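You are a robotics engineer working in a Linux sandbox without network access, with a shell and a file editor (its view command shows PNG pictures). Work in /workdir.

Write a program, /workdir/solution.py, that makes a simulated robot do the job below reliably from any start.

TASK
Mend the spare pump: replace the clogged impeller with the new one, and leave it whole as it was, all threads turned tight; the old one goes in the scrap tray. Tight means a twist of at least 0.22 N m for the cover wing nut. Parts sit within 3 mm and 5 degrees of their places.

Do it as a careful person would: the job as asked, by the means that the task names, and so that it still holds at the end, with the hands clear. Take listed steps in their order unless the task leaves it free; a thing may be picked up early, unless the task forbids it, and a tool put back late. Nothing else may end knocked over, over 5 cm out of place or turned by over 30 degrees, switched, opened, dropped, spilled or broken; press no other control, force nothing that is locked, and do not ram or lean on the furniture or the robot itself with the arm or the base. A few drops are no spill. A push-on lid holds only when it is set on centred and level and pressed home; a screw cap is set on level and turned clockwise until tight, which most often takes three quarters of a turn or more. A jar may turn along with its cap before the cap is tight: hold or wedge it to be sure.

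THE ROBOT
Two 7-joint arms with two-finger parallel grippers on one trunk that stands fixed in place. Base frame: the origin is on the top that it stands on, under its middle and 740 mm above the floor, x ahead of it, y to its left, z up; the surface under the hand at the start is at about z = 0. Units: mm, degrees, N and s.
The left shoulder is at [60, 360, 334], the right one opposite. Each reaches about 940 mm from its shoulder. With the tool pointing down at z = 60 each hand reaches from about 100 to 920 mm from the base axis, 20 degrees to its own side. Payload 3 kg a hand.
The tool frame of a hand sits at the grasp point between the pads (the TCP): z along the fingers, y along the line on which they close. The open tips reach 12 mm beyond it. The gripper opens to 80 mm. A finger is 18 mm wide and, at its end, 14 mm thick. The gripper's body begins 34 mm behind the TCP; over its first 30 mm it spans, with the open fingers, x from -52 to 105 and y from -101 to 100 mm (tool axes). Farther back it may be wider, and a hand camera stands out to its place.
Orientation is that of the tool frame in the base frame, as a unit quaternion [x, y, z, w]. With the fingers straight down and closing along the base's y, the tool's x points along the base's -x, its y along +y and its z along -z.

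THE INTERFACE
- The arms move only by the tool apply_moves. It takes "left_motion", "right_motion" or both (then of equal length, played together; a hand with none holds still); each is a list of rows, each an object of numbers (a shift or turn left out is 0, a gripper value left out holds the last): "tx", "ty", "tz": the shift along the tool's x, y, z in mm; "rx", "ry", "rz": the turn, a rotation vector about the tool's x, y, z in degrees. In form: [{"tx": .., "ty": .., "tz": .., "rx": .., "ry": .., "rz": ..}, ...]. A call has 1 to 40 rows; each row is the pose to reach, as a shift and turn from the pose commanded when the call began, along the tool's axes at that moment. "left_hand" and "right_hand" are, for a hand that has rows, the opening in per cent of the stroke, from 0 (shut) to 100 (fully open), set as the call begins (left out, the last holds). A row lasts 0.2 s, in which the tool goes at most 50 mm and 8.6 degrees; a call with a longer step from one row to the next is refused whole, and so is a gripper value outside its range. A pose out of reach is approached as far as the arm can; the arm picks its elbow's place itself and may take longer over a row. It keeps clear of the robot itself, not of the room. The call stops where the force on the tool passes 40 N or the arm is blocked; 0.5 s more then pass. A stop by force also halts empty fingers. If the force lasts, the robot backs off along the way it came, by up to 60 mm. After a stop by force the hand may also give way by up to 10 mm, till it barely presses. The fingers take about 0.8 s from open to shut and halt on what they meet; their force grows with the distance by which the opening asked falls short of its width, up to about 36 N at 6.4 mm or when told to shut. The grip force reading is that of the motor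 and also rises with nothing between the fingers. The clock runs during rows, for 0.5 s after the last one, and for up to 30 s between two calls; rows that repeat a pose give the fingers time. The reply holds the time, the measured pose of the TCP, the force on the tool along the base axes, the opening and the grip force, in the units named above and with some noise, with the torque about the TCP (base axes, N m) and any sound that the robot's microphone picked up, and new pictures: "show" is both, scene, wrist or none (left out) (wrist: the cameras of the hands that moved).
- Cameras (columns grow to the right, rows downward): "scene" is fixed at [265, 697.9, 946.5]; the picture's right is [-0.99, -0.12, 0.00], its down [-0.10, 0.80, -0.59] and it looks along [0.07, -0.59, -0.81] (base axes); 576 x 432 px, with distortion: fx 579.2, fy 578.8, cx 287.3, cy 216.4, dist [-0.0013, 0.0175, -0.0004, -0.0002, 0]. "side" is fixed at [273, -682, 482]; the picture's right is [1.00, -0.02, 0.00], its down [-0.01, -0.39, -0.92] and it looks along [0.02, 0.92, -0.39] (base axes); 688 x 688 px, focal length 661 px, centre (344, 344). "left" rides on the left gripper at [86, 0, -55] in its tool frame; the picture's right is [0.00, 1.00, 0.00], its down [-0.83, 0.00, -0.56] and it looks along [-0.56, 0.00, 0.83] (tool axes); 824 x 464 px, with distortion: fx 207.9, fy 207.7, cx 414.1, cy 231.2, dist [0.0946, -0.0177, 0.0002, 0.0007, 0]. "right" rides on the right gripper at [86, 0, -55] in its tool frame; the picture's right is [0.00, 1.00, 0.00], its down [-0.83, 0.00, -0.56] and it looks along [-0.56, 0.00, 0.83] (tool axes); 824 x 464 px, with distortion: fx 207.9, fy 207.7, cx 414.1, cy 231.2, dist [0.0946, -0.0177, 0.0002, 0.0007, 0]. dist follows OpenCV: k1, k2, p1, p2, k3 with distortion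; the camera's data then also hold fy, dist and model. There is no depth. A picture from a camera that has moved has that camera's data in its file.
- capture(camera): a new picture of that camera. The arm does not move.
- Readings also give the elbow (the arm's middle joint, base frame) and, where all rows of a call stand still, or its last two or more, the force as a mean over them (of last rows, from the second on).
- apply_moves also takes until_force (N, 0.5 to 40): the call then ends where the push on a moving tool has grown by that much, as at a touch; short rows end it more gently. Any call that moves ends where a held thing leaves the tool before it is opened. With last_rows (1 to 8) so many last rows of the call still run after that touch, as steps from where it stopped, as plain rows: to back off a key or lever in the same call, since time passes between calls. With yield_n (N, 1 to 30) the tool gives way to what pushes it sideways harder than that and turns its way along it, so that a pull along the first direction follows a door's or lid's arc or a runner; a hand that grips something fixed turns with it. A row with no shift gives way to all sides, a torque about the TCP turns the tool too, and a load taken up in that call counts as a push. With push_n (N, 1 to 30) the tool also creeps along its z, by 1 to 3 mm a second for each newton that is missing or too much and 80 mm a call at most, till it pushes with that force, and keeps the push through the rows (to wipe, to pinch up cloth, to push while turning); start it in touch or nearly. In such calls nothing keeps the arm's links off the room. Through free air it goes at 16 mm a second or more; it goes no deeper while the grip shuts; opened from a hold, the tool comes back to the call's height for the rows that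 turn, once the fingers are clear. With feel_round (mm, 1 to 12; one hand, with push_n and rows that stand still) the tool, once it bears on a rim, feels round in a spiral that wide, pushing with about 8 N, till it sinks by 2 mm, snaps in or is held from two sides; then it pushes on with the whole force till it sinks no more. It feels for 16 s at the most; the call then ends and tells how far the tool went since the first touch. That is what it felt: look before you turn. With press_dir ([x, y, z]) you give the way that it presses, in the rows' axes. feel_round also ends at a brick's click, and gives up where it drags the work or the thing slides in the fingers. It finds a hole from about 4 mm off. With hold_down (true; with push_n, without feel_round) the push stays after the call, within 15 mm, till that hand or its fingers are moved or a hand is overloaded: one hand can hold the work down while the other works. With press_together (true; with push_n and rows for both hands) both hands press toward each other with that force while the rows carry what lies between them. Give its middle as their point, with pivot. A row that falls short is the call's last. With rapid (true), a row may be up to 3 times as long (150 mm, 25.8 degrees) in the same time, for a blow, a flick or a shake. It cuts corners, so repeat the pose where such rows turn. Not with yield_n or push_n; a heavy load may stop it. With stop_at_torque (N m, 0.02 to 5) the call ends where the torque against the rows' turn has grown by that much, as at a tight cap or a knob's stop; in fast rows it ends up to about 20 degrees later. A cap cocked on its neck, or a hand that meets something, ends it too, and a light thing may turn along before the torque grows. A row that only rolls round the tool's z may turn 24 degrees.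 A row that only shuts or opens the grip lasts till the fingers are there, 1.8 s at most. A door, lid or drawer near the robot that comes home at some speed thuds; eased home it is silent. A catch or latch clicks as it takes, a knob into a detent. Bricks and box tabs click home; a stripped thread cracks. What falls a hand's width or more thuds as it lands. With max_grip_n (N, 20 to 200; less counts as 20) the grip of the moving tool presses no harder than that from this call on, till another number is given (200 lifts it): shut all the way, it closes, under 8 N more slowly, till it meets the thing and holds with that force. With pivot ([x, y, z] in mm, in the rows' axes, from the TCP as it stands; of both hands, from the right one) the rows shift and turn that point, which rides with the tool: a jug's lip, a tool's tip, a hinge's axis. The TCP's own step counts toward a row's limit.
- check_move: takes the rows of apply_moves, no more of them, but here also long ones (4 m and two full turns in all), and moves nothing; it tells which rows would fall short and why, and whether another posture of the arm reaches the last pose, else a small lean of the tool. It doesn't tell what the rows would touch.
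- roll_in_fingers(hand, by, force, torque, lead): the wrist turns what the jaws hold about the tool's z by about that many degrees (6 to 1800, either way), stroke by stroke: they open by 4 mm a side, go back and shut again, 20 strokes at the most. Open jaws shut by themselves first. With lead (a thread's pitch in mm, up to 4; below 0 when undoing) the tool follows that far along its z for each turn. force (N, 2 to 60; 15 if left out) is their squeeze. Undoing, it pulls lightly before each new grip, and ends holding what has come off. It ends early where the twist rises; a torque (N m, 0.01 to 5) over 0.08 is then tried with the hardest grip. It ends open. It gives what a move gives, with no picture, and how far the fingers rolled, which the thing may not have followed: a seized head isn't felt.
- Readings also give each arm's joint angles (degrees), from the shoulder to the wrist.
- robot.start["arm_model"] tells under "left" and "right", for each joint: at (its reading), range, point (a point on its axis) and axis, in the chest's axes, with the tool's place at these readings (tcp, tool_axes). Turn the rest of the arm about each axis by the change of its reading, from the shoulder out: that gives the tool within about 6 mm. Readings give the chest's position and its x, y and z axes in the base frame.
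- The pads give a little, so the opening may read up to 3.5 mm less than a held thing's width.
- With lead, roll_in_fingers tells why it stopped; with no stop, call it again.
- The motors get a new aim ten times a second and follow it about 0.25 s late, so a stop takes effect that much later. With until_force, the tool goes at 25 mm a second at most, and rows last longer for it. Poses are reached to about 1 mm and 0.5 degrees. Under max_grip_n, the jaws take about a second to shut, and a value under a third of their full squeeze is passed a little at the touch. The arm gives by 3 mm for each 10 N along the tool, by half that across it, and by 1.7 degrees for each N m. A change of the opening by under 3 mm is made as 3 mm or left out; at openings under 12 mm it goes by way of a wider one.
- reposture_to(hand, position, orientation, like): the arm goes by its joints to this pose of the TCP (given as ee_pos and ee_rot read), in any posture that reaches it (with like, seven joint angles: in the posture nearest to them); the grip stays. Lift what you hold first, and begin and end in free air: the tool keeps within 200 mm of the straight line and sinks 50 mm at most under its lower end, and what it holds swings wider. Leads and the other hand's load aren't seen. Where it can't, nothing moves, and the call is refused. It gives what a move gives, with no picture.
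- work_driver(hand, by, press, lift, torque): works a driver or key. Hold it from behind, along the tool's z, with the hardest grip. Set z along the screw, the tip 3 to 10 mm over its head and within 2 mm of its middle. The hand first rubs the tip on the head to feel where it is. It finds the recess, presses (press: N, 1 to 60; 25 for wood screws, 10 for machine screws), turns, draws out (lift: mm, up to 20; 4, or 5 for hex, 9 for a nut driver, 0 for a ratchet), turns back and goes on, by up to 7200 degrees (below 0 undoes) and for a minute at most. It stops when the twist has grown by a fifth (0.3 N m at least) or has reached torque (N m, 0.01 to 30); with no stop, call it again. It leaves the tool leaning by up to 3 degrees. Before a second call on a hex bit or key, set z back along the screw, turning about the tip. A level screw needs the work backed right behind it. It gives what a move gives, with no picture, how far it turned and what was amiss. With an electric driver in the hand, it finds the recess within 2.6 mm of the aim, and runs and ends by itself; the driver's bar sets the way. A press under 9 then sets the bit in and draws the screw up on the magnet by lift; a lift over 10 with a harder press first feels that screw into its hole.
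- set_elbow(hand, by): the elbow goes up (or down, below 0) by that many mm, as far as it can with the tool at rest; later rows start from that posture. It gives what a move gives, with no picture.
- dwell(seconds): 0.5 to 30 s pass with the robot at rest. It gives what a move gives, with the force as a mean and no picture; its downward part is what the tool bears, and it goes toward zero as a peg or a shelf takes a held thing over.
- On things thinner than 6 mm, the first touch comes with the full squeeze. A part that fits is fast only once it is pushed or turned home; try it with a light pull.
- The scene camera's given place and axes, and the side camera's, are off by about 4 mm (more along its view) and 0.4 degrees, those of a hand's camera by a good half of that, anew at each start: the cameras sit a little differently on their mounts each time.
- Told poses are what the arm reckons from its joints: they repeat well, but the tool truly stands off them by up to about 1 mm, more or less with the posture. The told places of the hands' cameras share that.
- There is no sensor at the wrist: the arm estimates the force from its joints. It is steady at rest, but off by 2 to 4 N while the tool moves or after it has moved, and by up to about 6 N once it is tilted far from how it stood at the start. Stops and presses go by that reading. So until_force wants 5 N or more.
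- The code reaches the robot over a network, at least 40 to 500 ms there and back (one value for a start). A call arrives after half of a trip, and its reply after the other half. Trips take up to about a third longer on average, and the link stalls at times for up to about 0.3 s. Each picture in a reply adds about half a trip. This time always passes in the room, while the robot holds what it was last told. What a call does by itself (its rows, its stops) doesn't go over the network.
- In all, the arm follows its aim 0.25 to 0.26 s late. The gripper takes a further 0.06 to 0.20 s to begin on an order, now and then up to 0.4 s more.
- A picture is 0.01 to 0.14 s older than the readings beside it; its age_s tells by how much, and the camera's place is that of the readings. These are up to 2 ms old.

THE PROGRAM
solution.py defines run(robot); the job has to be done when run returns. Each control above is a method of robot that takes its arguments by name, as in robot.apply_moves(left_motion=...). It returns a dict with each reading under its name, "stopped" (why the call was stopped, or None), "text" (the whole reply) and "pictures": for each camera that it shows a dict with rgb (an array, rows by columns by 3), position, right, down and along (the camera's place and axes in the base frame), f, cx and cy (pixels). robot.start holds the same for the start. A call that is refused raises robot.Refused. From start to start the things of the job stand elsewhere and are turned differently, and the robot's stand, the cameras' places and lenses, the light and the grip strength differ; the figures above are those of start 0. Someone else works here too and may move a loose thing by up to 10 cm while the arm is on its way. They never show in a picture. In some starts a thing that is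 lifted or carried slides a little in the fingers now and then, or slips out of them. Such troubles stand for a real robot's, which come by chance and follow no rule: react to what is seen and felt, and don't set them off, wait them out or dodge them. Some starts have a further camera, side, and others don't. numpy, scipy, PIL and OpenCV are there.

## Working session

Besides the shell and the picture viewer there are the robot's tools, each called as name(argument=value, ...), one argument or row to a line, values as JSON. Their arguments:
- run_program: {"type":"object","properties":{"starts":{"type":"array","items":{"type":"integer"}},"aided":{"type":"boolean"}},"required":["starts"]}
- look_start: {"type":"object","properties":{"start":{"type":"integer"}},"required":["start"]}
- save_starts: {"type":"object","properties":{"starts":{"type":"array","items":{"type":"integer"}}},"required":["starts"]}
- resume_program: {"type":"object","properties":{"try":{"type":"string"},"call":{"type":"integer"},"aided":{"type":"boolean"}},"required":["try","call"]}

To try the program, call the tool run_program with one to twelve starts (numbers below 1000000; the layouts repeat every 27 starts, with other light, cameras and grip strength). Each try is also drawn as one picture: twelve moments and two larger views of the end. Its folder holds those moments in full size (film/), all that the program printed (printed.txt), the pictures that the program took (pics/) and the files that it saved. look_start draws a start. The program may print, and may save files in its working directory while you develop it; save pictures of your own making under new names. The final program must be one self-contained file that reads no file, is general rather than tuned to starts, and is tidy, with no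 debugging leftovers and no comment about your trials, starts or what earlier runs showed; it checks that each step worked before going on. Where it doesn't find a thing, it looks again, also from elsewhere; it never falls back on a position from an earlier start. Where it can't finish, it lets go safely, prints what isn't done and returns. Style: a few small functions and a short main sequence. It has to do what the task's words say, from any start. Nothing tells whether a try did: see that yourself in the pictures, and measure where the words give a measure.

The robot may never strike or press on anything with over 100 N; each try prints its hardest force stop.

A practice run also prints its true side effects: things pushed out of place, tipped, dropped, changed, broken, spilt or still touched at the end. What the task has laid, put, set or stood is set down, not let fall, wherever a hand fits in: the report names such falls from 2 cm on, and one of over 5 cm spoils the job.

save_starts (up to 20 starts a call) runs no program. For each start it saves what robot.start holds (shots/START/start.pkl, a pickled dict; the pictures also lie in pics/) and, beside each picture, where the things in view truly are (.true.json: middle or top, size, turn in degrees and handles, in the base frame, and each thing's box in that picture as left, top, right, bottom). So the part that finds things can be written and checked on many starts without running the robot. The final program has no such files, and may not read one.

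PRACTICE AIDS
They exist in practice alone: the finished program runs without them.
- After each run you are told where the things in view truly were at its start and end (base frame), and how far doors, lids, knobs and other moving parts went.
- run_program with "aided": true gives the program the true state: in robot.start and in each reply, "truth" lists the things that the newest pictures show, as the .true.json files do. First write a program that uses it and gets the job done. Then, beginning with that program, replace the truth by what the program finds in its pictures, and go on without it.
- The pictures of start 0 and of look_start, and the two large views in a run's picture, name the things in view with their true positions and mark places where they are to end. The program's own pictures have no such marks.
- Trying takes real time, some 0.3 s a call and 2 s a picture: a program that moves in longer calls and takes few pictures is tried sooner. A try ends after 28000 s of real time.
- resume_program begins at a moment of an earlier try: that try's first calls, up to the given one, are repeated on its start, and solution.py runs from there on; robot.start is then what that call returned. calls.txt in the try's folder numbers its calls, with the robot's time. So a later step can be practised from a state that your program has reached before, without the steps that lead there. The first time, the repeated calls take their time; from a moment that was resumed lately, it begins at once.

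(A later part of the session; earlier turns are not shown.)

```bash
cd /workdir && cat src/d_job.py
```

```text
# ---------------------------------------------------------------- finding parts

GOOD = 0.6  # the share of a part's edges that a picture has to show
ON_A_TOP, ON_A_PIN = (20, 20, 0.1, 0, 0, 20), (0.3, 0.3, 3, 0, 0, 20)  # the slack that fits are given
IN_FINGERS, SLID, ASLANT = (5, 0.3, 0.1, 0, 0, 10), (5, 0.3, 5, 0.3, 10, 10), (20, 20, 20, 20, 20, 20)
LOOKOUTS = [(300, -150, 1), (420, 0, 0), (300, 200, 1), (350, 300, 0), (350, -250, 0), (300, 100, 2)]


class Bench:
    """The working arm, and what it knows of the things before it."""

    def __init__(self, robot):
        self.arms = [Arm(robot, side) for side in ('left', 'right')]
        self.arm, self.room, self.overviews = self.arms[1], Room(), []
        self.pump = Part('pump', CLOSED_PUMP, 'teal', 56, 90, 180)
        self.tray = Part('scrap tray', TRAY, 'red', 70, 12, 180)
        self.cover = Part('cover', cover_shape(0), 'teal', 56, 14, 180, 42.5, 38, 64, (0, 0, 80))
        self.cap = Part('shaft cap', [Tube(10.4, 0, 15.6)], 'red', 11, 10, 0, 13.2, 20.5, 40, (0, 0, 96.5))
        self.old, self.new = (Part(name, IMPELLER, colour, 36, 6, 60, 29.5, 21, 38, (0, 0, 66))
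                              for name, colour in (('clogged impeller', 'mud'), ('new impeller', 'brass')))
        self.nuts = [Part('wing nut', NUT, 'black', 12, 10, 180, 13.5, 16, 28, (0, y, 94)) for y in (68, -68)]
        self.parts = [self.pump, self.tray, self.cover, self.cap, self.old, self.new, *self.nuts]
        self.held, self.grasp, self.phase, self.snags = None, None, 0, []

    def others(self, part):
        """The things that may hide a part or stand in its way."""
        twins = {self.pump, self.cover} if self.cover.host is self.pump else set()
        return [p for p in self.parts if p.host and p is not part and {p, part} != twins]

    def room_for(self, part):
        return self.room.distances(self.others(part), part)

    def settle(self, part, host):
        """Notes what a part now rests on."""
        part.host = host
        self.pump.shape = CLOSED_PUMP if self.cover.host is self.pump else OPEN_PUMP

    def shift(self, host, pos, axes):
        """Notes a new pose of a part, and of all that rides on it."""
        for part in self.parts:
            if part.host is host:
                part.pos, part.axes = pos + axes @ host.local(part.pos), axes @ host.axes.T @ part.axes
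        host.pos, host.axes = pos, axes

    def snagged(self, pos, axes):
        """How often the hand has run into trouble at much the same pose before."""
        return sum(np.linalg.norm((hand.pos - pos)[:2]) < 20 and np.trace(hand.axes.T @ axes) > 2.6
                   for hand in self.snags)

    @property
    def high(self):
        """The height at which the hand and what hangs from it clear everything."""
        return HIGH + (self.held.grip if self.held else 0)

    def safe_height(self, start, end):
        return LOW if self.room.is_low(start, end) else self.high

    def travel(self, pos, axes, gap=None):
        """Takes the hand to a pose by way of a height that clears all between."""
        arm, here = self.arm, self.arm.hand
        if np.linalg.norm((pos - here.pos)[:2]) > 25 or np.linalg.norm(arm.angles(axes) - arm.angles(here.axes)) > 20:
            height = self.safe_height(here.pos, pos)
            if here.pos[2] < height - 10:
                arm.go(arm.over(here.pos, height))
            if pos[2] < height - 10:
                arm.go(arm.over(pos, height), axes, gap=gap)
        arm.go(pos, axes, gap=gap)

    def look(self):
        """Takes a picture, and brings the held part's pose or the map of the room up to date."""
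        view = self.arm.look()
        if self.held:
            self.shift(self.held, view.hand.world(self.grasp.pos), view.hand.axes @ self.grasp.axes)
        elif view.hand.pos[2] > LOW - 10:
            self.room.carve(view)
        return view

    def look_from(self, pos, axes, gap=None):
        """Takes a picture from a pose of the hand, with the arm in its plain posture."""
        self.travel(pos, axes, gap)
        if self.arm.wound:
            self.arm.unwind()
            self.travel(pos, axes, gap)
        return self.look()

    def refit(self, part, view, slack=ON_A_TOP, trials=(), least=GOOD):
        """Fits a part where it is thought to be, or from the best of some trial poses; the score, or 0 if poor."""
        def rate(trial, reaches):
            if slack is ON_A_TOP and 0.5 < trial.tilt < 45:
                return fit(trial, [view], ASLANT, others, frame, (8, 6, 4, *reaches))
            return fit(trial, [view], slack, others, frame, reaches)

        others, frame = self.others(part), view.hand.axes if part is self.held else np.eye(3)
        best = max(trials, key=lambda trial: rate(trial, (4, 2, 1.2)), default=part)
        best = Thing(part.shape, best.pos, best.axes)
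        score = rate(best, (4, 2, 1.2, 1))
        if score < least:
            return 0
        if part is self.cap and slack is ON_A_TOP:
            best = by_its_hole(best, view, part)
        turned = best.yaw - part.yaw
        self.shift(part, best.pos, best.axes @ turn(fold(turned, 0, part.period or 360) - turned))
        return score

    def turned(self, part, places):
        """Trial poses of an upright part at these places."""
        yaws = np.arange(0, part.period or 1, 9)
        return [Thing(part.shape, place, turn(part.yaw + yaw)) for place in places for yaw in yaws]

    def toppled(self, part, places):
        """Trial poses of the cap on its side, or of a nut in any way that it can lie, at these places."""
        rests = [(90, 0)] if part is self.cap else [(90, -19), (90, 19), (119, 0), (180, 0)]
        lying = [Thing(part.shape, axes=spin([tilt, 0, 0]) @ turn(roll)) for tilt, roll in rests]
        feet = [np.r_[thing.world(up(part.level))[:2], thing.outline()[:, 2].min()] for thing in lying]
        return [Thing(part.shape, place - turn(yaw) @ foot, turn(yaw) @ thing.axes)
                for place in places for thing, foot in zip(lying, feet) for yaw in range(0, 360, 15)]

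    def propped(self, part, places):
        """Trial poses of a wide part that rests aslant on something at these places."""
        return [Thing(part.shape, level.pos + up(12), spin(14 * turn(way)[:, 0]) @ level.axes)
                for level in self.turned(part, places) for way in range(0, 360, 90)]

    def search(self, part, view, trials, least=GOOD):
        """Fits a part on the bench from rough trial poses, and from where it was; the score, or 0 if poor."""
        for trial in trials:
            slide(trial, view, self.others(part), 6 + part.radius / 4)
        trials = trials + [Thing(part.shape, part.pos, part.axes)] * bool(part.host)
        return self.refit(part, view, ON_A_TOP, trials, least) if trials else 0

    def guesses(self, part, views):
        """Places where the views suggest the part, leaving out those of its like and those behind the pump."""
        like = [p for p in self.others(part) if p.colour == part.colour and p.host is not part]
        places = [place for place in blobs(views, part)
                  if all(np.linalg.norm((place - p.pos)[:2]) > p.radius for p in like)]
        return [place for place in places if self.pump not in self.others(part) or not all(
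            self.pump.holds(np.linspace(place + up(15), view.eye, 100)).any() for view in views)]

    def in_tray(self, place):
        return bool(self.tray.host) & (np.abs(self.tray.local(place)[..., :2]) < [70, 55]).all(-1)

    def recognise(self, part, view, places):
        """Tells whether the view shows the part on the bench at one of these places, and notes its pose."""
        if part is self.tray:
            for pos, yaw, sides in (footprint(view, 'red', place, 26) for place in places):
                if np.abs(sides - [150, 120]).max() < 14:
                    part.pos, part.axes = pos, turn(yaw)
                    return True
            return False
        if part.host and self.refit(part, view, least=0.75):
            return True
        places = [place + up(4 * self.in_tray(place)) for place in places]
        score = self.search(part, view, self.turned(part, places))
        if score < 0.85 and part in (self.cap, *self.nuts):
            score += self.search(part, view, self.toppled(part, places), max(score + 0.08, 0.72))
        elif score < 0.75 and part in (self.cover, self.old, self.new):
            score += self.search(part, view, self.propped(part, places), max(score + 0.08, 0.72))
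        return score > 0

    def inspect(self, part, place):
        """Looks for the part from above a place; tells whether it is found."""
        place = np.r_[place[:2], 0]
        spots = place - np.outer((0, 80, -80, 160, -160), self.arm.outward(place))
        spots[:, 0] = np.clip(spots[:, 0], 200, 590)
        poses = [(spot + up(z), turn(self.arm.inward)) for spot in spots for z in (LOW + part.level, self.high)
                 if z >= HIGH or not self.held and self.room.is_low(spot, spot)]
        pose = next(filter(self.arm.reaches, poses), None)
        if pose:
            view = self.look_from(*pose)
            if self.recognise(part, view, [p for p in self.guesses(part, [view]) if np.linalg.norm(p - place) < 170]):
                part.host = 'bench'
                return True
        return False

    def locate(self, part, views=()):
        """Finds a part that stands on the bench: where it was last seen, or else by looking round."""
        found, views, tried = part.host and self.inspect(part, part.pos), list(views), []
        lookouts = [(np.array([x, y * self.arm.inward / 90, 400]), turn(k * self.arm.inward)) for x, y, k in LOOKOUTS]
        while not found:
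            fresh = [p for p in (self.guesses(part, views) if views else [])
                     if all(np.linalg.norm(p - t) > 60 for t in tried)][:1]
            if fresh and len(tried) < len(views):
                tried += fresh
                found = self.inspect(part, fresh[0])
            elif not lookouts:
                part.host = None
                raise Trouble(f'the {part.name} is nowhere to be seen')
            elif self.arm.reaches(lookout := lookouts.pop(0)):
                self.travel(*lookout)
                views.append(self.look())

    def watch_pump(self, place, axes, gap=None):
        """Brings the hand to a place in the pump's frame, and makes sure of the pump from there."""
        view = self.look_from(self.pump.world(place), axes, gap)
        before = self.pump.pos
        if not self.recognise(self.pump, view, [before]):
            self.locate(self.pump)
            raise Trouble("the pump can't be made out from here")
        if np.linalg.norm(self.pump.pos - before) > 10:
            raise Trouble('the pump is not where it was')
        return view

    def on_pin(self, part, view):
        """Tells whether the view shows the part on its pin, and notes its pose."""
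        trials = self.turned(part, [self.pump.world(part.seat + up(z)) for z in (1, 6)])
        self.settle(part, self.pump if self.refit(part, view, ON_A_PIN, trials) else None)
        return part.host is self.pump

    def height_on_pump(self, part, axes=None):
        """Looks at a part on its pin, and tells how high it sits over its seat."""
        axes = turn(self.arm.inward) if axes is None else axes
        if not self.on_pin(part, self.watch_pump(part.seat + up(part.grip + 42), axes, part.snug)):
            raise Trouble(f'the {part.name} is not to be seen on the pump')
        return part.pos[2] - part.seat[2]

    def seek(self, part):
        """Finds a part that has got lost: near where it was last, back on its pin, or else by looking round."""
        if not self.inspect(part, part.pos):
            view = self.look_from(self.pump.world(part.seat + up(part.grip + 50)), turn(self.arm.inward), part.snug)
            if not self.on_pin(part, view):
                self.locate(part)


def choose_arm(bench):
    """Looks over the bench with both hands, keeps the arm that faces the pump and swings the other away."""
    for arm in bench.arms:
        arm.go(np.r_[arm.hand.pos[:2], 400])
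    for arm in sorted(bench.arms, key=lambda a: a.hand.pos[1] * a.inward, reverse=True):
        arm.go(np.array([300, -230 * np.sign(arm.inward), 400]), turn(arm.inward))
    bench.overviews = [arm.look() for arm in bench.arms]
    for view in bench.overviews:
        bench.room.carve(view)
    places = bench.guesses(bench.pump, bench.overviews)
    bench.arm, idle = bench.arms if places and places[0][1] < 0 else bench.arms[::-1]
    idle.stow()
    bench.arm.unwind()


def measure_pump(bench):
    """Finds the pump, and learns from views of it from several sides how the camera sits on the hand."""
    arm, pump, views = bench.arm, bench.pump, []
    arm.camera.mount = np.zeros(6)
    bench.locate(pump, bench.overviews)
    for part in (bench.cover, bench.cap, bench.old, *bench.nuts):
        part.host, part.pos, part.axes = pump, pump.world(part.seat), pump.axes @ turn(90 * (part in bench.nuts))
    for height, yaw in ((HIGH, 0), (LOW, -80), (LOW, 0), (LOW, 80)):
        if arm.reaches(pose := (pump.pos + up(height), turn(arm.inward + yaw))):
            arm.go(*pose)
            views.append(bench.look())
    seen = Thing(pump.shape, pump.pos, pump.axes)
    if len(views) < 3 or fit(seen, views, ON_A_TOP, bench.nuts, reaches=(5, 3, 2, 1.2, 1), calibrate=True) < 0.75:
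        raise Trouble("the pump can't be measured")
    bench.shift(pump, seen.pos, seen.axes)
    bench.room.survey(pump)


def find(bench, part):
    bench.locate(part, bench.overviews)


# ---------------------------------------------------------------- handling parts

ATTITUDES = grid(range(0, 360, 15), (0, 12, -12, 22, -22, 32, 42)).reshape(-1, 2)


def first_reached(bench, plans):
    """The first plan (place, axes, sweeps) whose pose the hand can go down to, and turn at by each sweep."""
    arm = bench.arm
    for pos, axes, *sweeps in plans:
        above = arm.over(pos, bench.safe_height(arm.hand.pos, pos))
        if arm.reaches((above, axes), (pos, axes), *[(pos, turn(sweep) @ axes) for sweep in sweeps]):
            return pos, axes, *sweeps
    raise Trouble(f"the {arm.side} arm can't get at the place")


def clearances(bench, part, poses):
    """How far the hand, open round the part, keeps from other things and from the bench at each pose."""
    room = bench.room_for(part)
    points = grid(range(-108, 55, 8), range(-102, 103, 8), (-12, 0, 12, 24, 34, 40, 56, 80, 110)).reshape(-1, 3)
    points = points[Thing(fingers(part.opening) + PALM + BRACKETS).holds(points, 2)]
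    if part is bench.held:
        points = np.vstack([points, Thing(part.shape, bench.grasp.pos, bench.grasp.axes).outline()[::3]])
    hands = (points @ axes.T + pos for pos, axes in poses)
    return np.array([min(room(hand).min(), hand[points[:, 2] > 30, 2].min()) for hand in hands])


def best_pose(bench, part, choices, sweeps=()):
< truncated lines 289-346 >
...ch.arm.go(bench.arm.hand.pos + up(35))


def righting_lean(held):
    """The lean of the hand that brings a part, held with these axes, nearest to upright on the bench."""
    return np.clip(np.degrees(np.arctan2(-held[0, 2], held[2, 2])), -22, 42)


def pick_up(bench, part):
    """Takes a part from the bench, with the hand turned as it will need to be on the pump.

    A fallen part is taken with the hand leaning so that leaning the other way will stand it up.
    """
    bench.locate(part)
    nut, choices = part in bench.nuts, []
    for yaw, lean in ATTITUDES:
        axes = attitude(part.yaw + yaw + (0 if nut else bench.arm.inward - bench.pump.yaw), lean)
        skew = abs(fold(yaw, 0, 360 if part in (bench.cover, bench.cap) else part.period))
        held = axes.T @ part.axes
        tilt = Thing([], axes=attitude(0, righting_lean(held)) @ held).tilt
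        cost = 0.2 * skew + abs(lean) + 25 * (nut and skew > 16) + 3 * tilt + 90 * abs(held[1, 2])
        if abs(held[1, 2]) < 0.4:
            choices.append((part.hold(axes), axes, cost))
    close_on(bench, part, best_pose(bench, part, choices)[1])
    part.host = 'hand'


def set_down(bench, pos, axes):
    """Stands the held part on the top below a pose of the hand."""
    part, arm = bench.held, bench.arm
    bench.travel(pos + up(45), axes)
    seen = check_grasp(bench, bench.look())
    floor = 4 * bench.in_tray(part.pos)
    touch = arm.hand.pos[2] - part.outline()[:, 2].min() + floor + 6 * (part is bench.cover)
    arm.go(np.r_[pos[:2], touch + (8 if seen else 25)], axes)
    for _ in range(4):
        height = arm.hand.pos[2]
        if arm.push(14) and (arm.hand.pos[2] < touch + 1.5 or arm.hand.pos[2] > height - 1):
            break
    if seen and arm.hand.pos[2] > touch + 6:
        raise Trouble(f'something lies where the {part.name} is to be set down')
    let_go(bench, 'bench')
    part.pos[2] = floor
    if not bench.refit(part, bench.look()):
        bench.locate(part)


def lay_aside(bench):
    """Sets the held part upright on a free spot near the pump, with elbow room round it."""
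    part, arm, grasp, room = bench.held, bench.arm, bench.grasp, bench.room_for(bench.held)
    spots = grid(range(200, 600, 20), range(-500, 501, 20), [0]).reshape(-1, 3)
    reach = np.abs(np.linalg.norm(spots - arm.shoulder, axis=1) - 530)
    free = (room(spots) > part.radius + 25) & (reach < 190) & ~bench.in_tray(spots)
    free &= np.linalg.norm(spots - arm.shoulder * [1, -1, 1], axis=1) > 270
    cost = 0.03 * np.linalg.norm(spots - bench.pump.pos, axis=1) - 0.25 * np.minimum(room(spots + up(135)), 130)
    cost += 0.2 * np.maximum(reach - 140, 0) + 8 * ~bench.room.is_low(bench.pump.pos + 0 * spots, spots)
    cost += 10 * (np.linalg.norm((spots - part.pos)[:, :2], axis=1) < 60)
    turns = [attitude(arm.inward + yaw, righting_lean(grasp.axes)) for yaw in (0, -30, 30, -60, 60)]
    spots[:, 2] = -min(Thing(part.shape, axes=turns[0] @ grasp.axes).outline()[:, 2].min(), 0)
    choices = [(spot - axes @ grasp.pos, axes, price) for spot, price in zip(spots[free], cost[free]) for axes in turns]
    set_down(bench, *best_pose(bench, part, choices, (-20, 20)))


def take_off(bench, part):
    """Grips a part on the pump and draws it straight off its pin."""
    arm = bench.arm
    bench.height_on_pump(part)
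    if part is bench.old:
        bench.phase = part.yaw - bench.pump.yaw
    close_on(bench, part, turn(arm.inward), ON_A_PIN)
    clear = arm.hand.pos[2] + 108 - part.pos[2]
    for _ in range(3):
        if not arm.push(arm.hand.pos[2] - clear, 40 if part is bench.cap else 20, 3):
            return bench.settle(part, 'hand')
    raise Trouble(f"the {part.name} doesn't come off")


def fetch(bench, part):
    """Gets a part into the hand from wherever it is."""
    if part.host is None:
        bench.seek(part)
    if part.host is bench.pump:
        (unscrew if part in bench.nuts else take_off)(bench, part)
    elif part is not bench.held:
        pick_up(bench, part)


def put_on(bench, part, yaw, depth):
    """Lowers the part over its pin, turned by a yaw on the pump, till its foot is at the depth."""
    arm, pump = bench.arm, bench.pump
    place = np.r_[part.seat[:2], 101 if part is bench.cover else 105]
    view = bench.watch_pump(place + up(26 - bench.grasp.pos[2]), turn(pump.yaw + yaw - bench.grasp.yaw))
    if not (check_grasp(bench, view) and held_straight(bench)):
        lay_aside(bench)
        raise Trouble(f'the {part.name} has slid in the fingers')
    axes = turn(pump.yaw + yaw) @ bench.grasp.axes.T
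    arm.go(pump.world(place + up(3)) - axes @ bench.grasp.pos, axes, 0.5)
    arm.push(place[2] - depth + 7)
    if arm.hand.world(bench.grasp.pos)[2] > depth + 1.6:
        arm.play([np.zeros(6)] * 3, push_n=10, feel_round=4)
    if arm.hand.world(bench.grasp.pos)[2] > depth + 2.6:
        raise Trouble(f"the {part.name} doesn't go on")


def fetch_straight(bench, part):
    """Gets a part into the hand in line with the fingers, setting it down between if need be."""
    for _ in range(3):
        fetch(bench, part)
        if held_straight(bench):
            return
        lay_aside(bench)
    raise Trouble(f"the {part.name} can't be taken straight")


def regroup(bench):
    """Gets clear after a trouble, and takes note of a part that has left the fingers."""
    arm, part = bench.arm, bench.held
    arm.axes = arm.hand.axes
    bench.snags.append(arm.hand)
    if part:
        arm.grip(0)
    if part and part.host != 'hand':
        let_go(bench, part.host)
    elif part and arm.read('finger_gap') < 2:
        part.pos, bench.held = bench.snags.pop().pos * [1, 1, 0], None
        bench.settle(part, None)
    elif part and arm.hand.pos[2] < LOW - 30 and arm.push(-25, 15, 3):
        let_go(bench, bench.pump)
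    arm.go(np.r_[arm.hand.pos[:2], max(arm.hand.pos[2], LOW)], within=30)
    if arm.wound or not arm.reaches(arm.home):
        arm.unwind()


# ---------------------------------------------------------------- wing nuts

PITCH, THREAD = 1.25, 7.0  # a nut's rise in one turn, and in all till it comes free
TIGHT, SNUG = 0.7, 0.4  # N m: the twist aimed at and the least that will do, with a margin as it is only estimated


def view_nut(bench, nut):
    """Measures the height and the turn of a nut on its stud, with the hand turned so that it can circle it."""
    ring = [bench.pump.world(nut.seat + up(z)) + 34 * turn(a)[:, 0] for z in (58, 24) for a in range(0, 360, 45)]
    for axes in (turn(bench.arm.inward * k) for k in (1, 1.2, 1.5, 1.7, 0.8, 0.6)):
        if bench.arm.reaches(*[(place, axes) for place in ring]):
            return bench.height_on_pump(nut, axes)
    raise Trouble('the hand has no room to circle a wing nut')


def crank(bench, nut, angle):
    """Spins the nut by stirring its wings round with the shut fingers; tells whether it met resistance."""
    arm, way = bench.arm, np.sign(angle)
    axes, centre = turn(arm.hand.yaw), bench.pump.world(nut.seat)

    def at(push):
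        """The pose at which a corner of the fingers bears on the middle of a wing that is turned so far."""
        wing = nut.yaw + way * (push - 8)
        corner = np.sign(turn(wing - 50 * way)[:, 0] @ axes) * [9, 15, 0]
        rise = max(nut.pos[2] - centre[2] + way * push / 360 * PITCH, 0)
        return centre + 13.5 * turn(wing)[:, 0] + axes @ corner + up(rise + 24), axes

    arm.go(at(-28)[0] + up(28), axes, 0.9, gap=0)
    if arm.push(28, 8, 5) and arm.hand.pos[2] > at(-28)[0][2] + 3:
        raise Trouble("the fingers don't get in beside a wing nut")
    pushes = np.linspace(0, abs(angle), int(abs(angle) / 27) + 2)
    for lot in np.array_split(pushes, len(pushes) // 40 + 1):
        stopped = arm.play(arm.rows([at(push) for push in lot]), until_force=12)
        if stopped:
            break
    last = min(lot, key=lambda push: np.linalg.norm(at(push)[0] - arm.hand.pos))
    arm.go(np.r_[at(last - 28)[0][:2], arm.hand.pos[2]])
    arm.go(arm.hand.pos + up(28))
    return bool(stopped)


def grip_nut(bench, nut, sweep):
    """Shuts the hand on the nut's hub with room to turn past its wings by the sweep, or less; tells how far."""
    near = bench.arm.inward - sweep / 2
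    yaws = fold(nut.yaw, near, 180) + np.array([0, 180, -180])
    _, axes, sweep = first_reached(bench, [
        (nut.pos + up(nut.grip), turn(yaw + skew), share * sweep - skew) for share in (1, 0.88, 0.76, 0.64, 0.52, 0.4)
        for skew in (0, 8, -8, 16, -16, 24, -24) for yaw in yaws if abs(yaw + skew - near) < 130])
    close_on(bench, nut, axes, ON_A_PIN)
    return sweep


def unscrew(bench, nut):
    """Loosens a nut, spins it to the end of its thread and lifts it off."""
    arm, stuck = bench.arm, True
    for _ in range(8):
        height = view_nut(bench, nut)
        if stuck and height < 1.2:
            stuck = arm.roll(grip_nut(bench, nut, 75), 0.2)
            let_go(bench, bench.pump)
        elif stuck or height < THREAD - 0.6:
            angle = max((THREAD + 0.6 - height) / PITCH * 360, 180)
            stuck = crank(bench, nut, fold(arm.inward * 1.4 - nut.yaw, angle, 180))
        else:
            grip_nut(bench, nut, 0)
            stuck = arm.push(-8, 7)
            if not stuck:
                return bench.settle(nut, 'hand')
            let_go(bench, bench.pump)
    raise Trouble("a wing nut doesn't come off")


def start_thread(bench, nut):
    """Sets a nut on its stud and turns it till a light pull shows that the thread has taken."""
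    arm, place = bench.arm, bench.pump.world(nut.seat + up(20))
    fetch_straight(bench, nut)
    bench.travel(bench.pump.world(up(LOW)), turn(arm.inward))
    _, axes, sweep = first_reached(bench, [(place, turn(arm.inward + yaw), sweep) for sweep in (-85, -70, -55, -40)
                                           for yaw in (85, 100, 70, 115, 55, 40, 25, -5)])
    put_on(bench, nut, Thing([], axes=axes @ bench.grasp.axes).yaw - bench.pump.yaw, nut.seat[2] + THREAD)
    arm.roll(0, -1)
    arm.roll(sweep, sweep / 360 * PITCH, about=bench.grasp.pos)
    if not arm.push(-6, 6):
        raise Trouble("a wing nut doesn't take its thread")
    let_go(bench, bench.pump)


def screw_on(bench, nut):
    """Starts a nut on its stud and spins it down to the cover."""
    if nut.host is not bench.pump or view_nut(bench, nut) > THREAD + 2:
        start_thread(bench, nut)
    stopped = False
    for _ in range(5):
        height = view_nut(bench, nut)
        if stopped and height < 1.2:
            return
        stopped = crank(bench, nut, -(max(height, 0) / PITCH + 1.5) * 360)
    fetch(bench, nut)
    raise Trouble("a wing nut doesn't run down to the cover")


def tighten(bench, nut):
    """Grips a nut and turns it in small steps till the twist has risen well past that of a tight one."""
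    arm = bench.arm
    view_nut(bench, nut)
    steps = grip_nut(bench, nut, -85) / -5
    arm.roll(0, rest=3)
    aim, idle, twists = arm.hand.yaw, arm.read('moment')[2], [0.0]
    while len(twists) <= steps and np.mean(twists[-2:]) < TIGHT and not arm.roll(-5, rest=2):
        aim -= 5
        twists.append((fold(arm.hand.yaw - aim, 0, 360) / 1.7 + arm.read('moment')[2] - idle) / 2)
    arm.roll(4)
    let_go(bench, bench.pump)
    if np.mean(twists[-2:]) < SNUG:
        screw_on(bench, nut)
        raise Trouble("a wing nut isn't tight yet")


# ---------------------------------------------------------------- the job

def remove(bench, part):
    """Takes a part off the pump and stands it on the bench."""
    if part.host != 'bench' or bench.in_tray(part.pos):
        fetch(bench, part)
        lay_aside(bench)


def scrap(bench, old):
    """Stands the clogged impeller in the tray, and makes sure that it is there."""
    tray = bench.tray
    bench.locate(tray)
    if old.host != 'bench' or not bench.in_tray(old.pos):
        fetch(bench, old)
        near_end = -np.sign(bench.arm.outward(tray.pos) @ tray.axes) * [22, 10, 0]
        choices = [(tray.world(k * near_end + up(4)) - axes @ bench.grasp.pos, axes, abs(lean) + k)
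                   for k in (0, 1) for yaw, lean in ATTITUDES for axes in [attitude(yaw, lean)]]
        set_down(bench, *best_pose(bench, old, choices))
        bench.locate(tray)
    if not bench.in_tray(old.pos):
        raise Trouble('the clogged impeller is not in the tray')


def mount(bench, part):
    """Sets the new impeller or the cover on the pump, turned as it was, and looks whether it sits."""
    fetch_straight(bench, part)
    straight = bench.arm.inward + bench.grasp.yaw - bench.pump.yaw
    yaw = fold(bench.phase if part is bench.new else 0, straight, part.period)
    put_on(bench, part, yaw, part.seat[2])
    let_go(bench, bench.pump)
    if bench.height_on_pump(part) > 2 or abs(fold(part.yaw - bench.pump.yaw - yaw, 0, part.period)) > 4:
        raise Trouble(f"the {part.name} doesn't sit right")


def press_on(bench, cap):
    """Sets the cap on the shaft, and presses it with the shut fingers till it snaps in."""
    arm = bench.arm
    fetch_straight(bench, cap)
    straight, arm.heard = arm.inward + bench.grasp.yaw - bench.pump.yaw, ''
    put_on(bench, cap, straight - np.clip(fold(straight, 0, 360), -60, 60), cap.seat[2] + 1)
    let_go(bench, bench.pump)
    if bench.height_on_pump(cap) > 3.5:
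        raise Trouble("the shaft cap doesn't sit right")
    arm.go(bench.pump.world(cap.seat + up(34)), within=0.9, gap=0)
    for force, step in ((20, 1), (30, 1), (38, 1), (38, 3)):
        if not arm.snapped():
            arm.push(30, force, step)
    arm.go(arm.hand.pos + up(25))
    if bench.height_on_pump(cap) > 2 or not arm.snapped():
        raise Trouble("the shaft cap doesn't snap on")


def attempt(bench, step, *parts):
    """Tries a step till it works, each time from where things then stand; tells whether it did."""
    for count in range(8):
        try:
            if count:
                regroup(bench)
            step(bench, *parts)
            return True
        except (Trouble, bench.arm.robot.Refused) as trouble:
            print(f'Trouble: {trouble}')
    return False


def withdraw(bench):
    """Sets down what the hand still holds, and lifts it clear."""
    regroup(bench)
    if bench.held:
        lay_aside(bench)
    bench.arm.go(np.r_[bench.arm.hand.pos[:2], HIGH], within=100)


def run(robot):
    bench = Bench(robot)
    steps = [(choose_arm,), (measure_pump,), (find, bench.tray), (find, bench.new),
             *[(remove, part) for part in (*bench.nuts, bench.cover, bench.cap)],
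             (scrap, bench.old), (mount, bench.new), (press_on, bench.cap), (mount, bench.cover),
             *[(screw_on, nut) for nut in bench.nuts]]
    while steps and attempt(bench, *steps[0]):
        steps.pop(0)
    steps += [(tighten, nut) for nut in bench.nuts if steps or not attempt(bench, tighten, nut)]
    attempt(bench, withdraw)
    for step, *parts in steps:
        print('Not done:', step.__name__.replace('_', ' '), *[part.name for part in parts])
```

```bash
cd /workdir && sed -n 283,350p src/d_job.py; cat dev/rim.py; diff -r src dev/src_047
```

```text
        points = np.vstack([points, Thing(part.shape, bench.grasp.pos, bench.grasp.axes).outline()[::3]])
    hands = (points @ axes.T + pos for pos, axes in poses)
    return np.array([min(room(hand).min(), hand[points[:, 2] > 30, 2].min()) for hand in hands])


def best_pose(bench, part, choices, sweeps=()):
    """Of choices (place, axes, cost) for the hand round a part, the one in reach with most room for least cost."""
    arm, poses = bench.arm, [choice[:2] for choice in choices]
    clear = clearances(bench, part, poses)
    costs = [cost + 0.03 * abs(arm.angles(axes)[2] - arm.inward) + 30 * bench.snagged(pos, axes)
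             for pos, axes, cost in choices]
    order = np.argsort(costs - np.interp(clear, (-100, 0, 8, 22), (-800, 0, 12, 20)))
    return first_reached(bench, [(*poses[k], *sweeps) for k in order[:200]])[:2]


def close_on(bench, part, axes, slack=ON_A_TOP):
    """Lowers the open hand round the part, looking as it goes, and shuts it."""
    arm, top = bench.arm, part.axes[:, 2]
    bench.travel(part.hold(axes) + up(28), axes, part.opening)
    least = GOOD if part.tilt < 45 else 0.5
    if not bench.refit(part, bench.look(), slack, least=least):
        bench.settle(part, None)
        raise Trouble(f'the {part.name} is not where it was')
    if part.axes[:, 2] @ top < 0:
        raise Trouble(f'the {part.name} lies the other way round')
    arm.go(part.hold(axes) + up(25), axes, 0.9)
    arm.push(arm.hand.pos[2] - part.hold(axes)[2], 8, 5)
    if arm.hand.pos[2] > part.hold(axes)[2] + 2 or not bench.refit(part, bench.look(), slack, least=least):
        raise Trouble(f"the fingers don't get round the {part.name}")
    arm.go(part.hold(axes), axes, 0.6)
    arm.grip(0)
    bench.held, bench.grasp = part, Thing([], arm.hand.local(part.pos), arm.hand.axes.T @ part.axes)
    if arm.read('finger_gap') < part.width - 2.5 or part.host is bench.pump and not held_straight(bench):
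        raise Trouble(f"the {part.name} isn't gripped well")


def held_straight(bench):
    """Whether the fingers hold the part by its hub, and in line with them."""
    return bench.grasp.tilt < 4 and abs(bench.arm.read('finger_gap') - bench.held.width) < 2.5


def check_grasp(bench, view):
    """Measures how the held part sits in the fingers, where it may have slid; tells whether it could."""
    part, hand, grasp = bench.held, view.hand, bench.grasp
    if bench.arm.read('finger_gap') < 2:
        raise Trouble(f'the {part.name} is no longer in the fingers')
    score = bench.refit(part, view, IN_FINGERS)
    if score < 0.82:
        slips = [(hand.world(np.array([x, 0, z])), hand.axes @ attitude(yaw, lean))
                 for x, z, yaw, lean in grid((-5, 0, 5), (-7, 0), range(-24, 25, 8), (-16, 0, 16)).reshape(-1, 4)]
        trials = [Thing(part.shape, pos + axes @ grasp.pos, axes @ grasp.axes) for pos, axes in slips]
        score = bench.refit(part, view, SLID, trials, max(score + 0.08, GOOD)) or score
    bench.grasp = Thing([], hand.local(part.pos), hand.axes.T @ part.axes)
    return score > 0


def let_go(bench, host):
    """Opens the fingers round the part where it now rests, and draws them up."""
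    part, hand = bench.held, bench.arm.hand
    part.pos, part.axes = hand.world(bench.grasp.pos), turn(Thing([], axes=hand.axes @ bench.grasp.axes).yaw)
    bench.settle(part, host)
    bench.held = None
    bench.arm.grip(part.opening)
    bench.arm.go(bench.arm.hand.pos + up(35))


def righting_lean(held):
    """The lean of the hand that brings a part, held with these axes, nearest to upright on the bench."""

# ---- deliberate drops of the wide parts on the tray's rim
def _toss(bench, part):
    arm, rng = bench.arm, _S['rng']
    fetch_straight(bench, part)
    for _ in range(100):
        a = rng.uniform(0, 360); d = turn(a)[:, 0]
        edge = d / np.abs(d[:2] / [73, 58]).max()
        spot = bench.tray.world(edge + d * rng.uniform(-0.8, 0.5) * part.radius)
        axes = turn(arm.inward + rng.uniform(-40, 40))
        if np.linalg.norm(spot - bench.pump.pos) > 130 + part.radius and spot[0] > 180 and all(np.linalg.norm((spot - p.pos)[:2]) > 110 for p in bench.others(part) if p.host == 'bench' and p is not bench.tray): break
    bench.travel(spot + up(rng.uniform(100, 180)), axes)
    arm.grip(70); arm.grip(70); arm.go(spot + up(200))
    part.pos, bench.held = spot, None
    bench.settle(part, None)
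    log(f'      TOSS {part.name} at {spot}')
def _stand(bench, part):
    fetch_straight(bench, part); lay_aside(bench); log(f'      STOOD {part.name}'); bench.locate(bench.tray)
def _few(bench, step, *parts):
    for count in range(3):
        try:
            if count: regroup(bench)
            step(bench, *parts); return True
        except (Trouble, bench.arm.robot.Refused) as trouble: print(f'Trouble: {trouble}')
def _run(robot):
    bench = Bench(robot); _S['rng'] = np.random.default_rng(int(abs(robot.start['pictures']['scene']['position'][0]) * 1000))
    for step in [(choose_arm,), (measure_pump,), (find, bench.tray), (find, bench.new), (remove, bench.nuts[0]), (remove, bench.nuts[1]), (remove, bench.cover)]:
        if not attempt(bench, *step): return
    for part in (bench.new, bench.cover):
        for k in range(4):
            if attempt(bench, _toss, part) and not _few(bench, _stand, part):
                print('GAVE UP', part.name, k); attempt(bench, withdraw); break
    attempt(bench, withdraw)
diff -r src/a_vision.py dev/src_047/a_vision.py
6d5
< from contextlib import suppress
diff -r src/b_parts.py dev/src_047/b_parts.py
44,46c44,45
<         fallen = np.r_[self.world(up(11))[:2], self.outline()[:, 2].min() + self.grip - 1]
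<         hub = self.world(up(self.grip)) if self.tilt < 45 else fallen
<         return hub + up(8 * abs(axes[2, 0]) - 6) + 6 * axes[:, 2]
---
>         foot = self.pos if self.tilt < 45 else np.r_[self.world(up(11))[:2], self.outline()[:, 2].min() - 1]
>         return foot + up(self.grip - 6 + 8 * abs(axes[2, 0])) + 6 * axes[:, 2]
diff -r src/c_arm.py dev/src_047/c_arm.py
138c138
<         """Rises to its home and takes up its plain posture there, or farther to its own side, if there is a way."""
---
>         """Rises to its home, and takes up its plain posture there."""
142,144c142
<         for aside in (0, 90, 180, 300):
<             with suppress(self.robot.Refused):
<                 return self.reposture(self.home[0] - [0, aside * np.sign(self.inward), 0], self.home[1], PLAIN)
---
>         self.reposture(*self.home, PLAIN)
diff -r src/d_job.py dev/src_047/d_job.py
7c7
< IN_FINGERS, SLID, ASLANT = (5, 0.3, 0.1, 0, 0, 10), (5, 0.3, 5, 0.3, 10, 10), (20, 20, 20, 20, 20, 20)
---
> IN_FINGERS, SLID = (5, 0.3, 0.1, 0, 0, 10), (5, 0.3, 5, 0.3, 10, 10)
90,96c90,91
<         def rate(trial, reaches):
<             if slack is ON_A_TOP and 0.5 < trial.tilt < 45:
<                 return fit(trial, [view], ASLANT, others, frame, (8, 6, 4, *reaches))
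<             return fit(trial, [view], slack, others, frame, reaches)
< 
<         others, frame = self.others(part), view.hand.axes if part is self.held else np.eye(3)
<         best = max(trials, key=lambda trial: rate(trial, (4, 2, 1.2)), default=part)
---
>         setting = [view], slack, self.others(part), view.hand.axes if part is self.held else np.eye(3)
>         best = max(trials, key=lambda trial: fit(trial, *setting, (4, 2, 1.2)), default=part)
98c93
<         score = rate(best, (4, 2, 1.2, 1))
---
>         score = fit(best, *setting)
120,124d114
<     def propped(self, part, places):
<         """Trial poses of a wide part that rests aslant on something at these places."""
<         return [Thing(part.shape, level.pos + up(12), spin(14 * turn(way)[:, 0]) @ level.axes)
<                 for level in self.turned(part, places) for way in range(0, 360, 90)]
< 
157,158d146
<         elif score < 0.75 and part in (self.cover, self.old, self.new):
<             score += self.search(part, view, self.propped(part, places), max(score + 0.08, 0.72))
601c589
<     if part.host != 'bench' or bench.in_tray(part.pos):
---
>     if part.host != 'bench':
```

```bash
cd /workdir && for s in 301 302 303 304 305 306; do echo "== $s"; grep -hE "TOSS|STOOD|MOVED|Trouble|GAVE" runs/055_start$s/printed.txt | cut -c1-150 | head -30; done; ls runs/055_start301
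```

```text
== 301
Trouble: the new impeller is nowhere to be seen
Trouble: the new impeller is nowhere to be seen
Trouble: the new impeller is nowhere to be seen
GAVE UP new impeller 1
== 302
Trouble: the new impeller is nowhere to be seen
Trouble: the new impeller is nowhere to be seen
Trouble: a part slipped out of the fingers
GAVE UP new impeller 1
Trouble: stopped in row 1 (right hand): the force on the tool changed by as much as was asked; the commanded pose now lies on the row's line, as far a
Trouble: stopped in row 1 (right hand): the force on the tool changed by as much as was asked; the commanded pose now lies on the row's line, as far a
Trouble: something lies where the cover is to be set down
Trouble: the cover is not where it was
Trouble: stopped in row 1 (right hand): the force on the tool changed by as much as was asked; the commanded pose now lies on the row's line, as far a
== 303
Trouble: the new impeller doesn't come off
Trouble: the new impeller is nowhere to be seen
Trouble: the new impeller is not where it was
Trouble: the new impeller is not where it was
GAVE UP new impeller 1
Trouble: a part slipped out of the fingers
Trouble: a part slipped out of the fingers
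== 304
== 305
Trouble: the new impeller is nowhere to be seen
Trouble: the new impeller is nowhere to be seen
Trouble: the new impeller is nowhere to be seen
GAVE UP new impeller 3
== 306
Trouble: the new impeller doesn't come off
Trouble: the new impeller doesn't come off
Trouble: the new impeller doesn't come off
GAVE UP new impeller 0
Trouble: a part slipped out of the fingers
Trouble: a part slipped out of the fingers
calls.txt
film
film.png
log.txt
pics
printed.txt
solution.py
views.pkl
```

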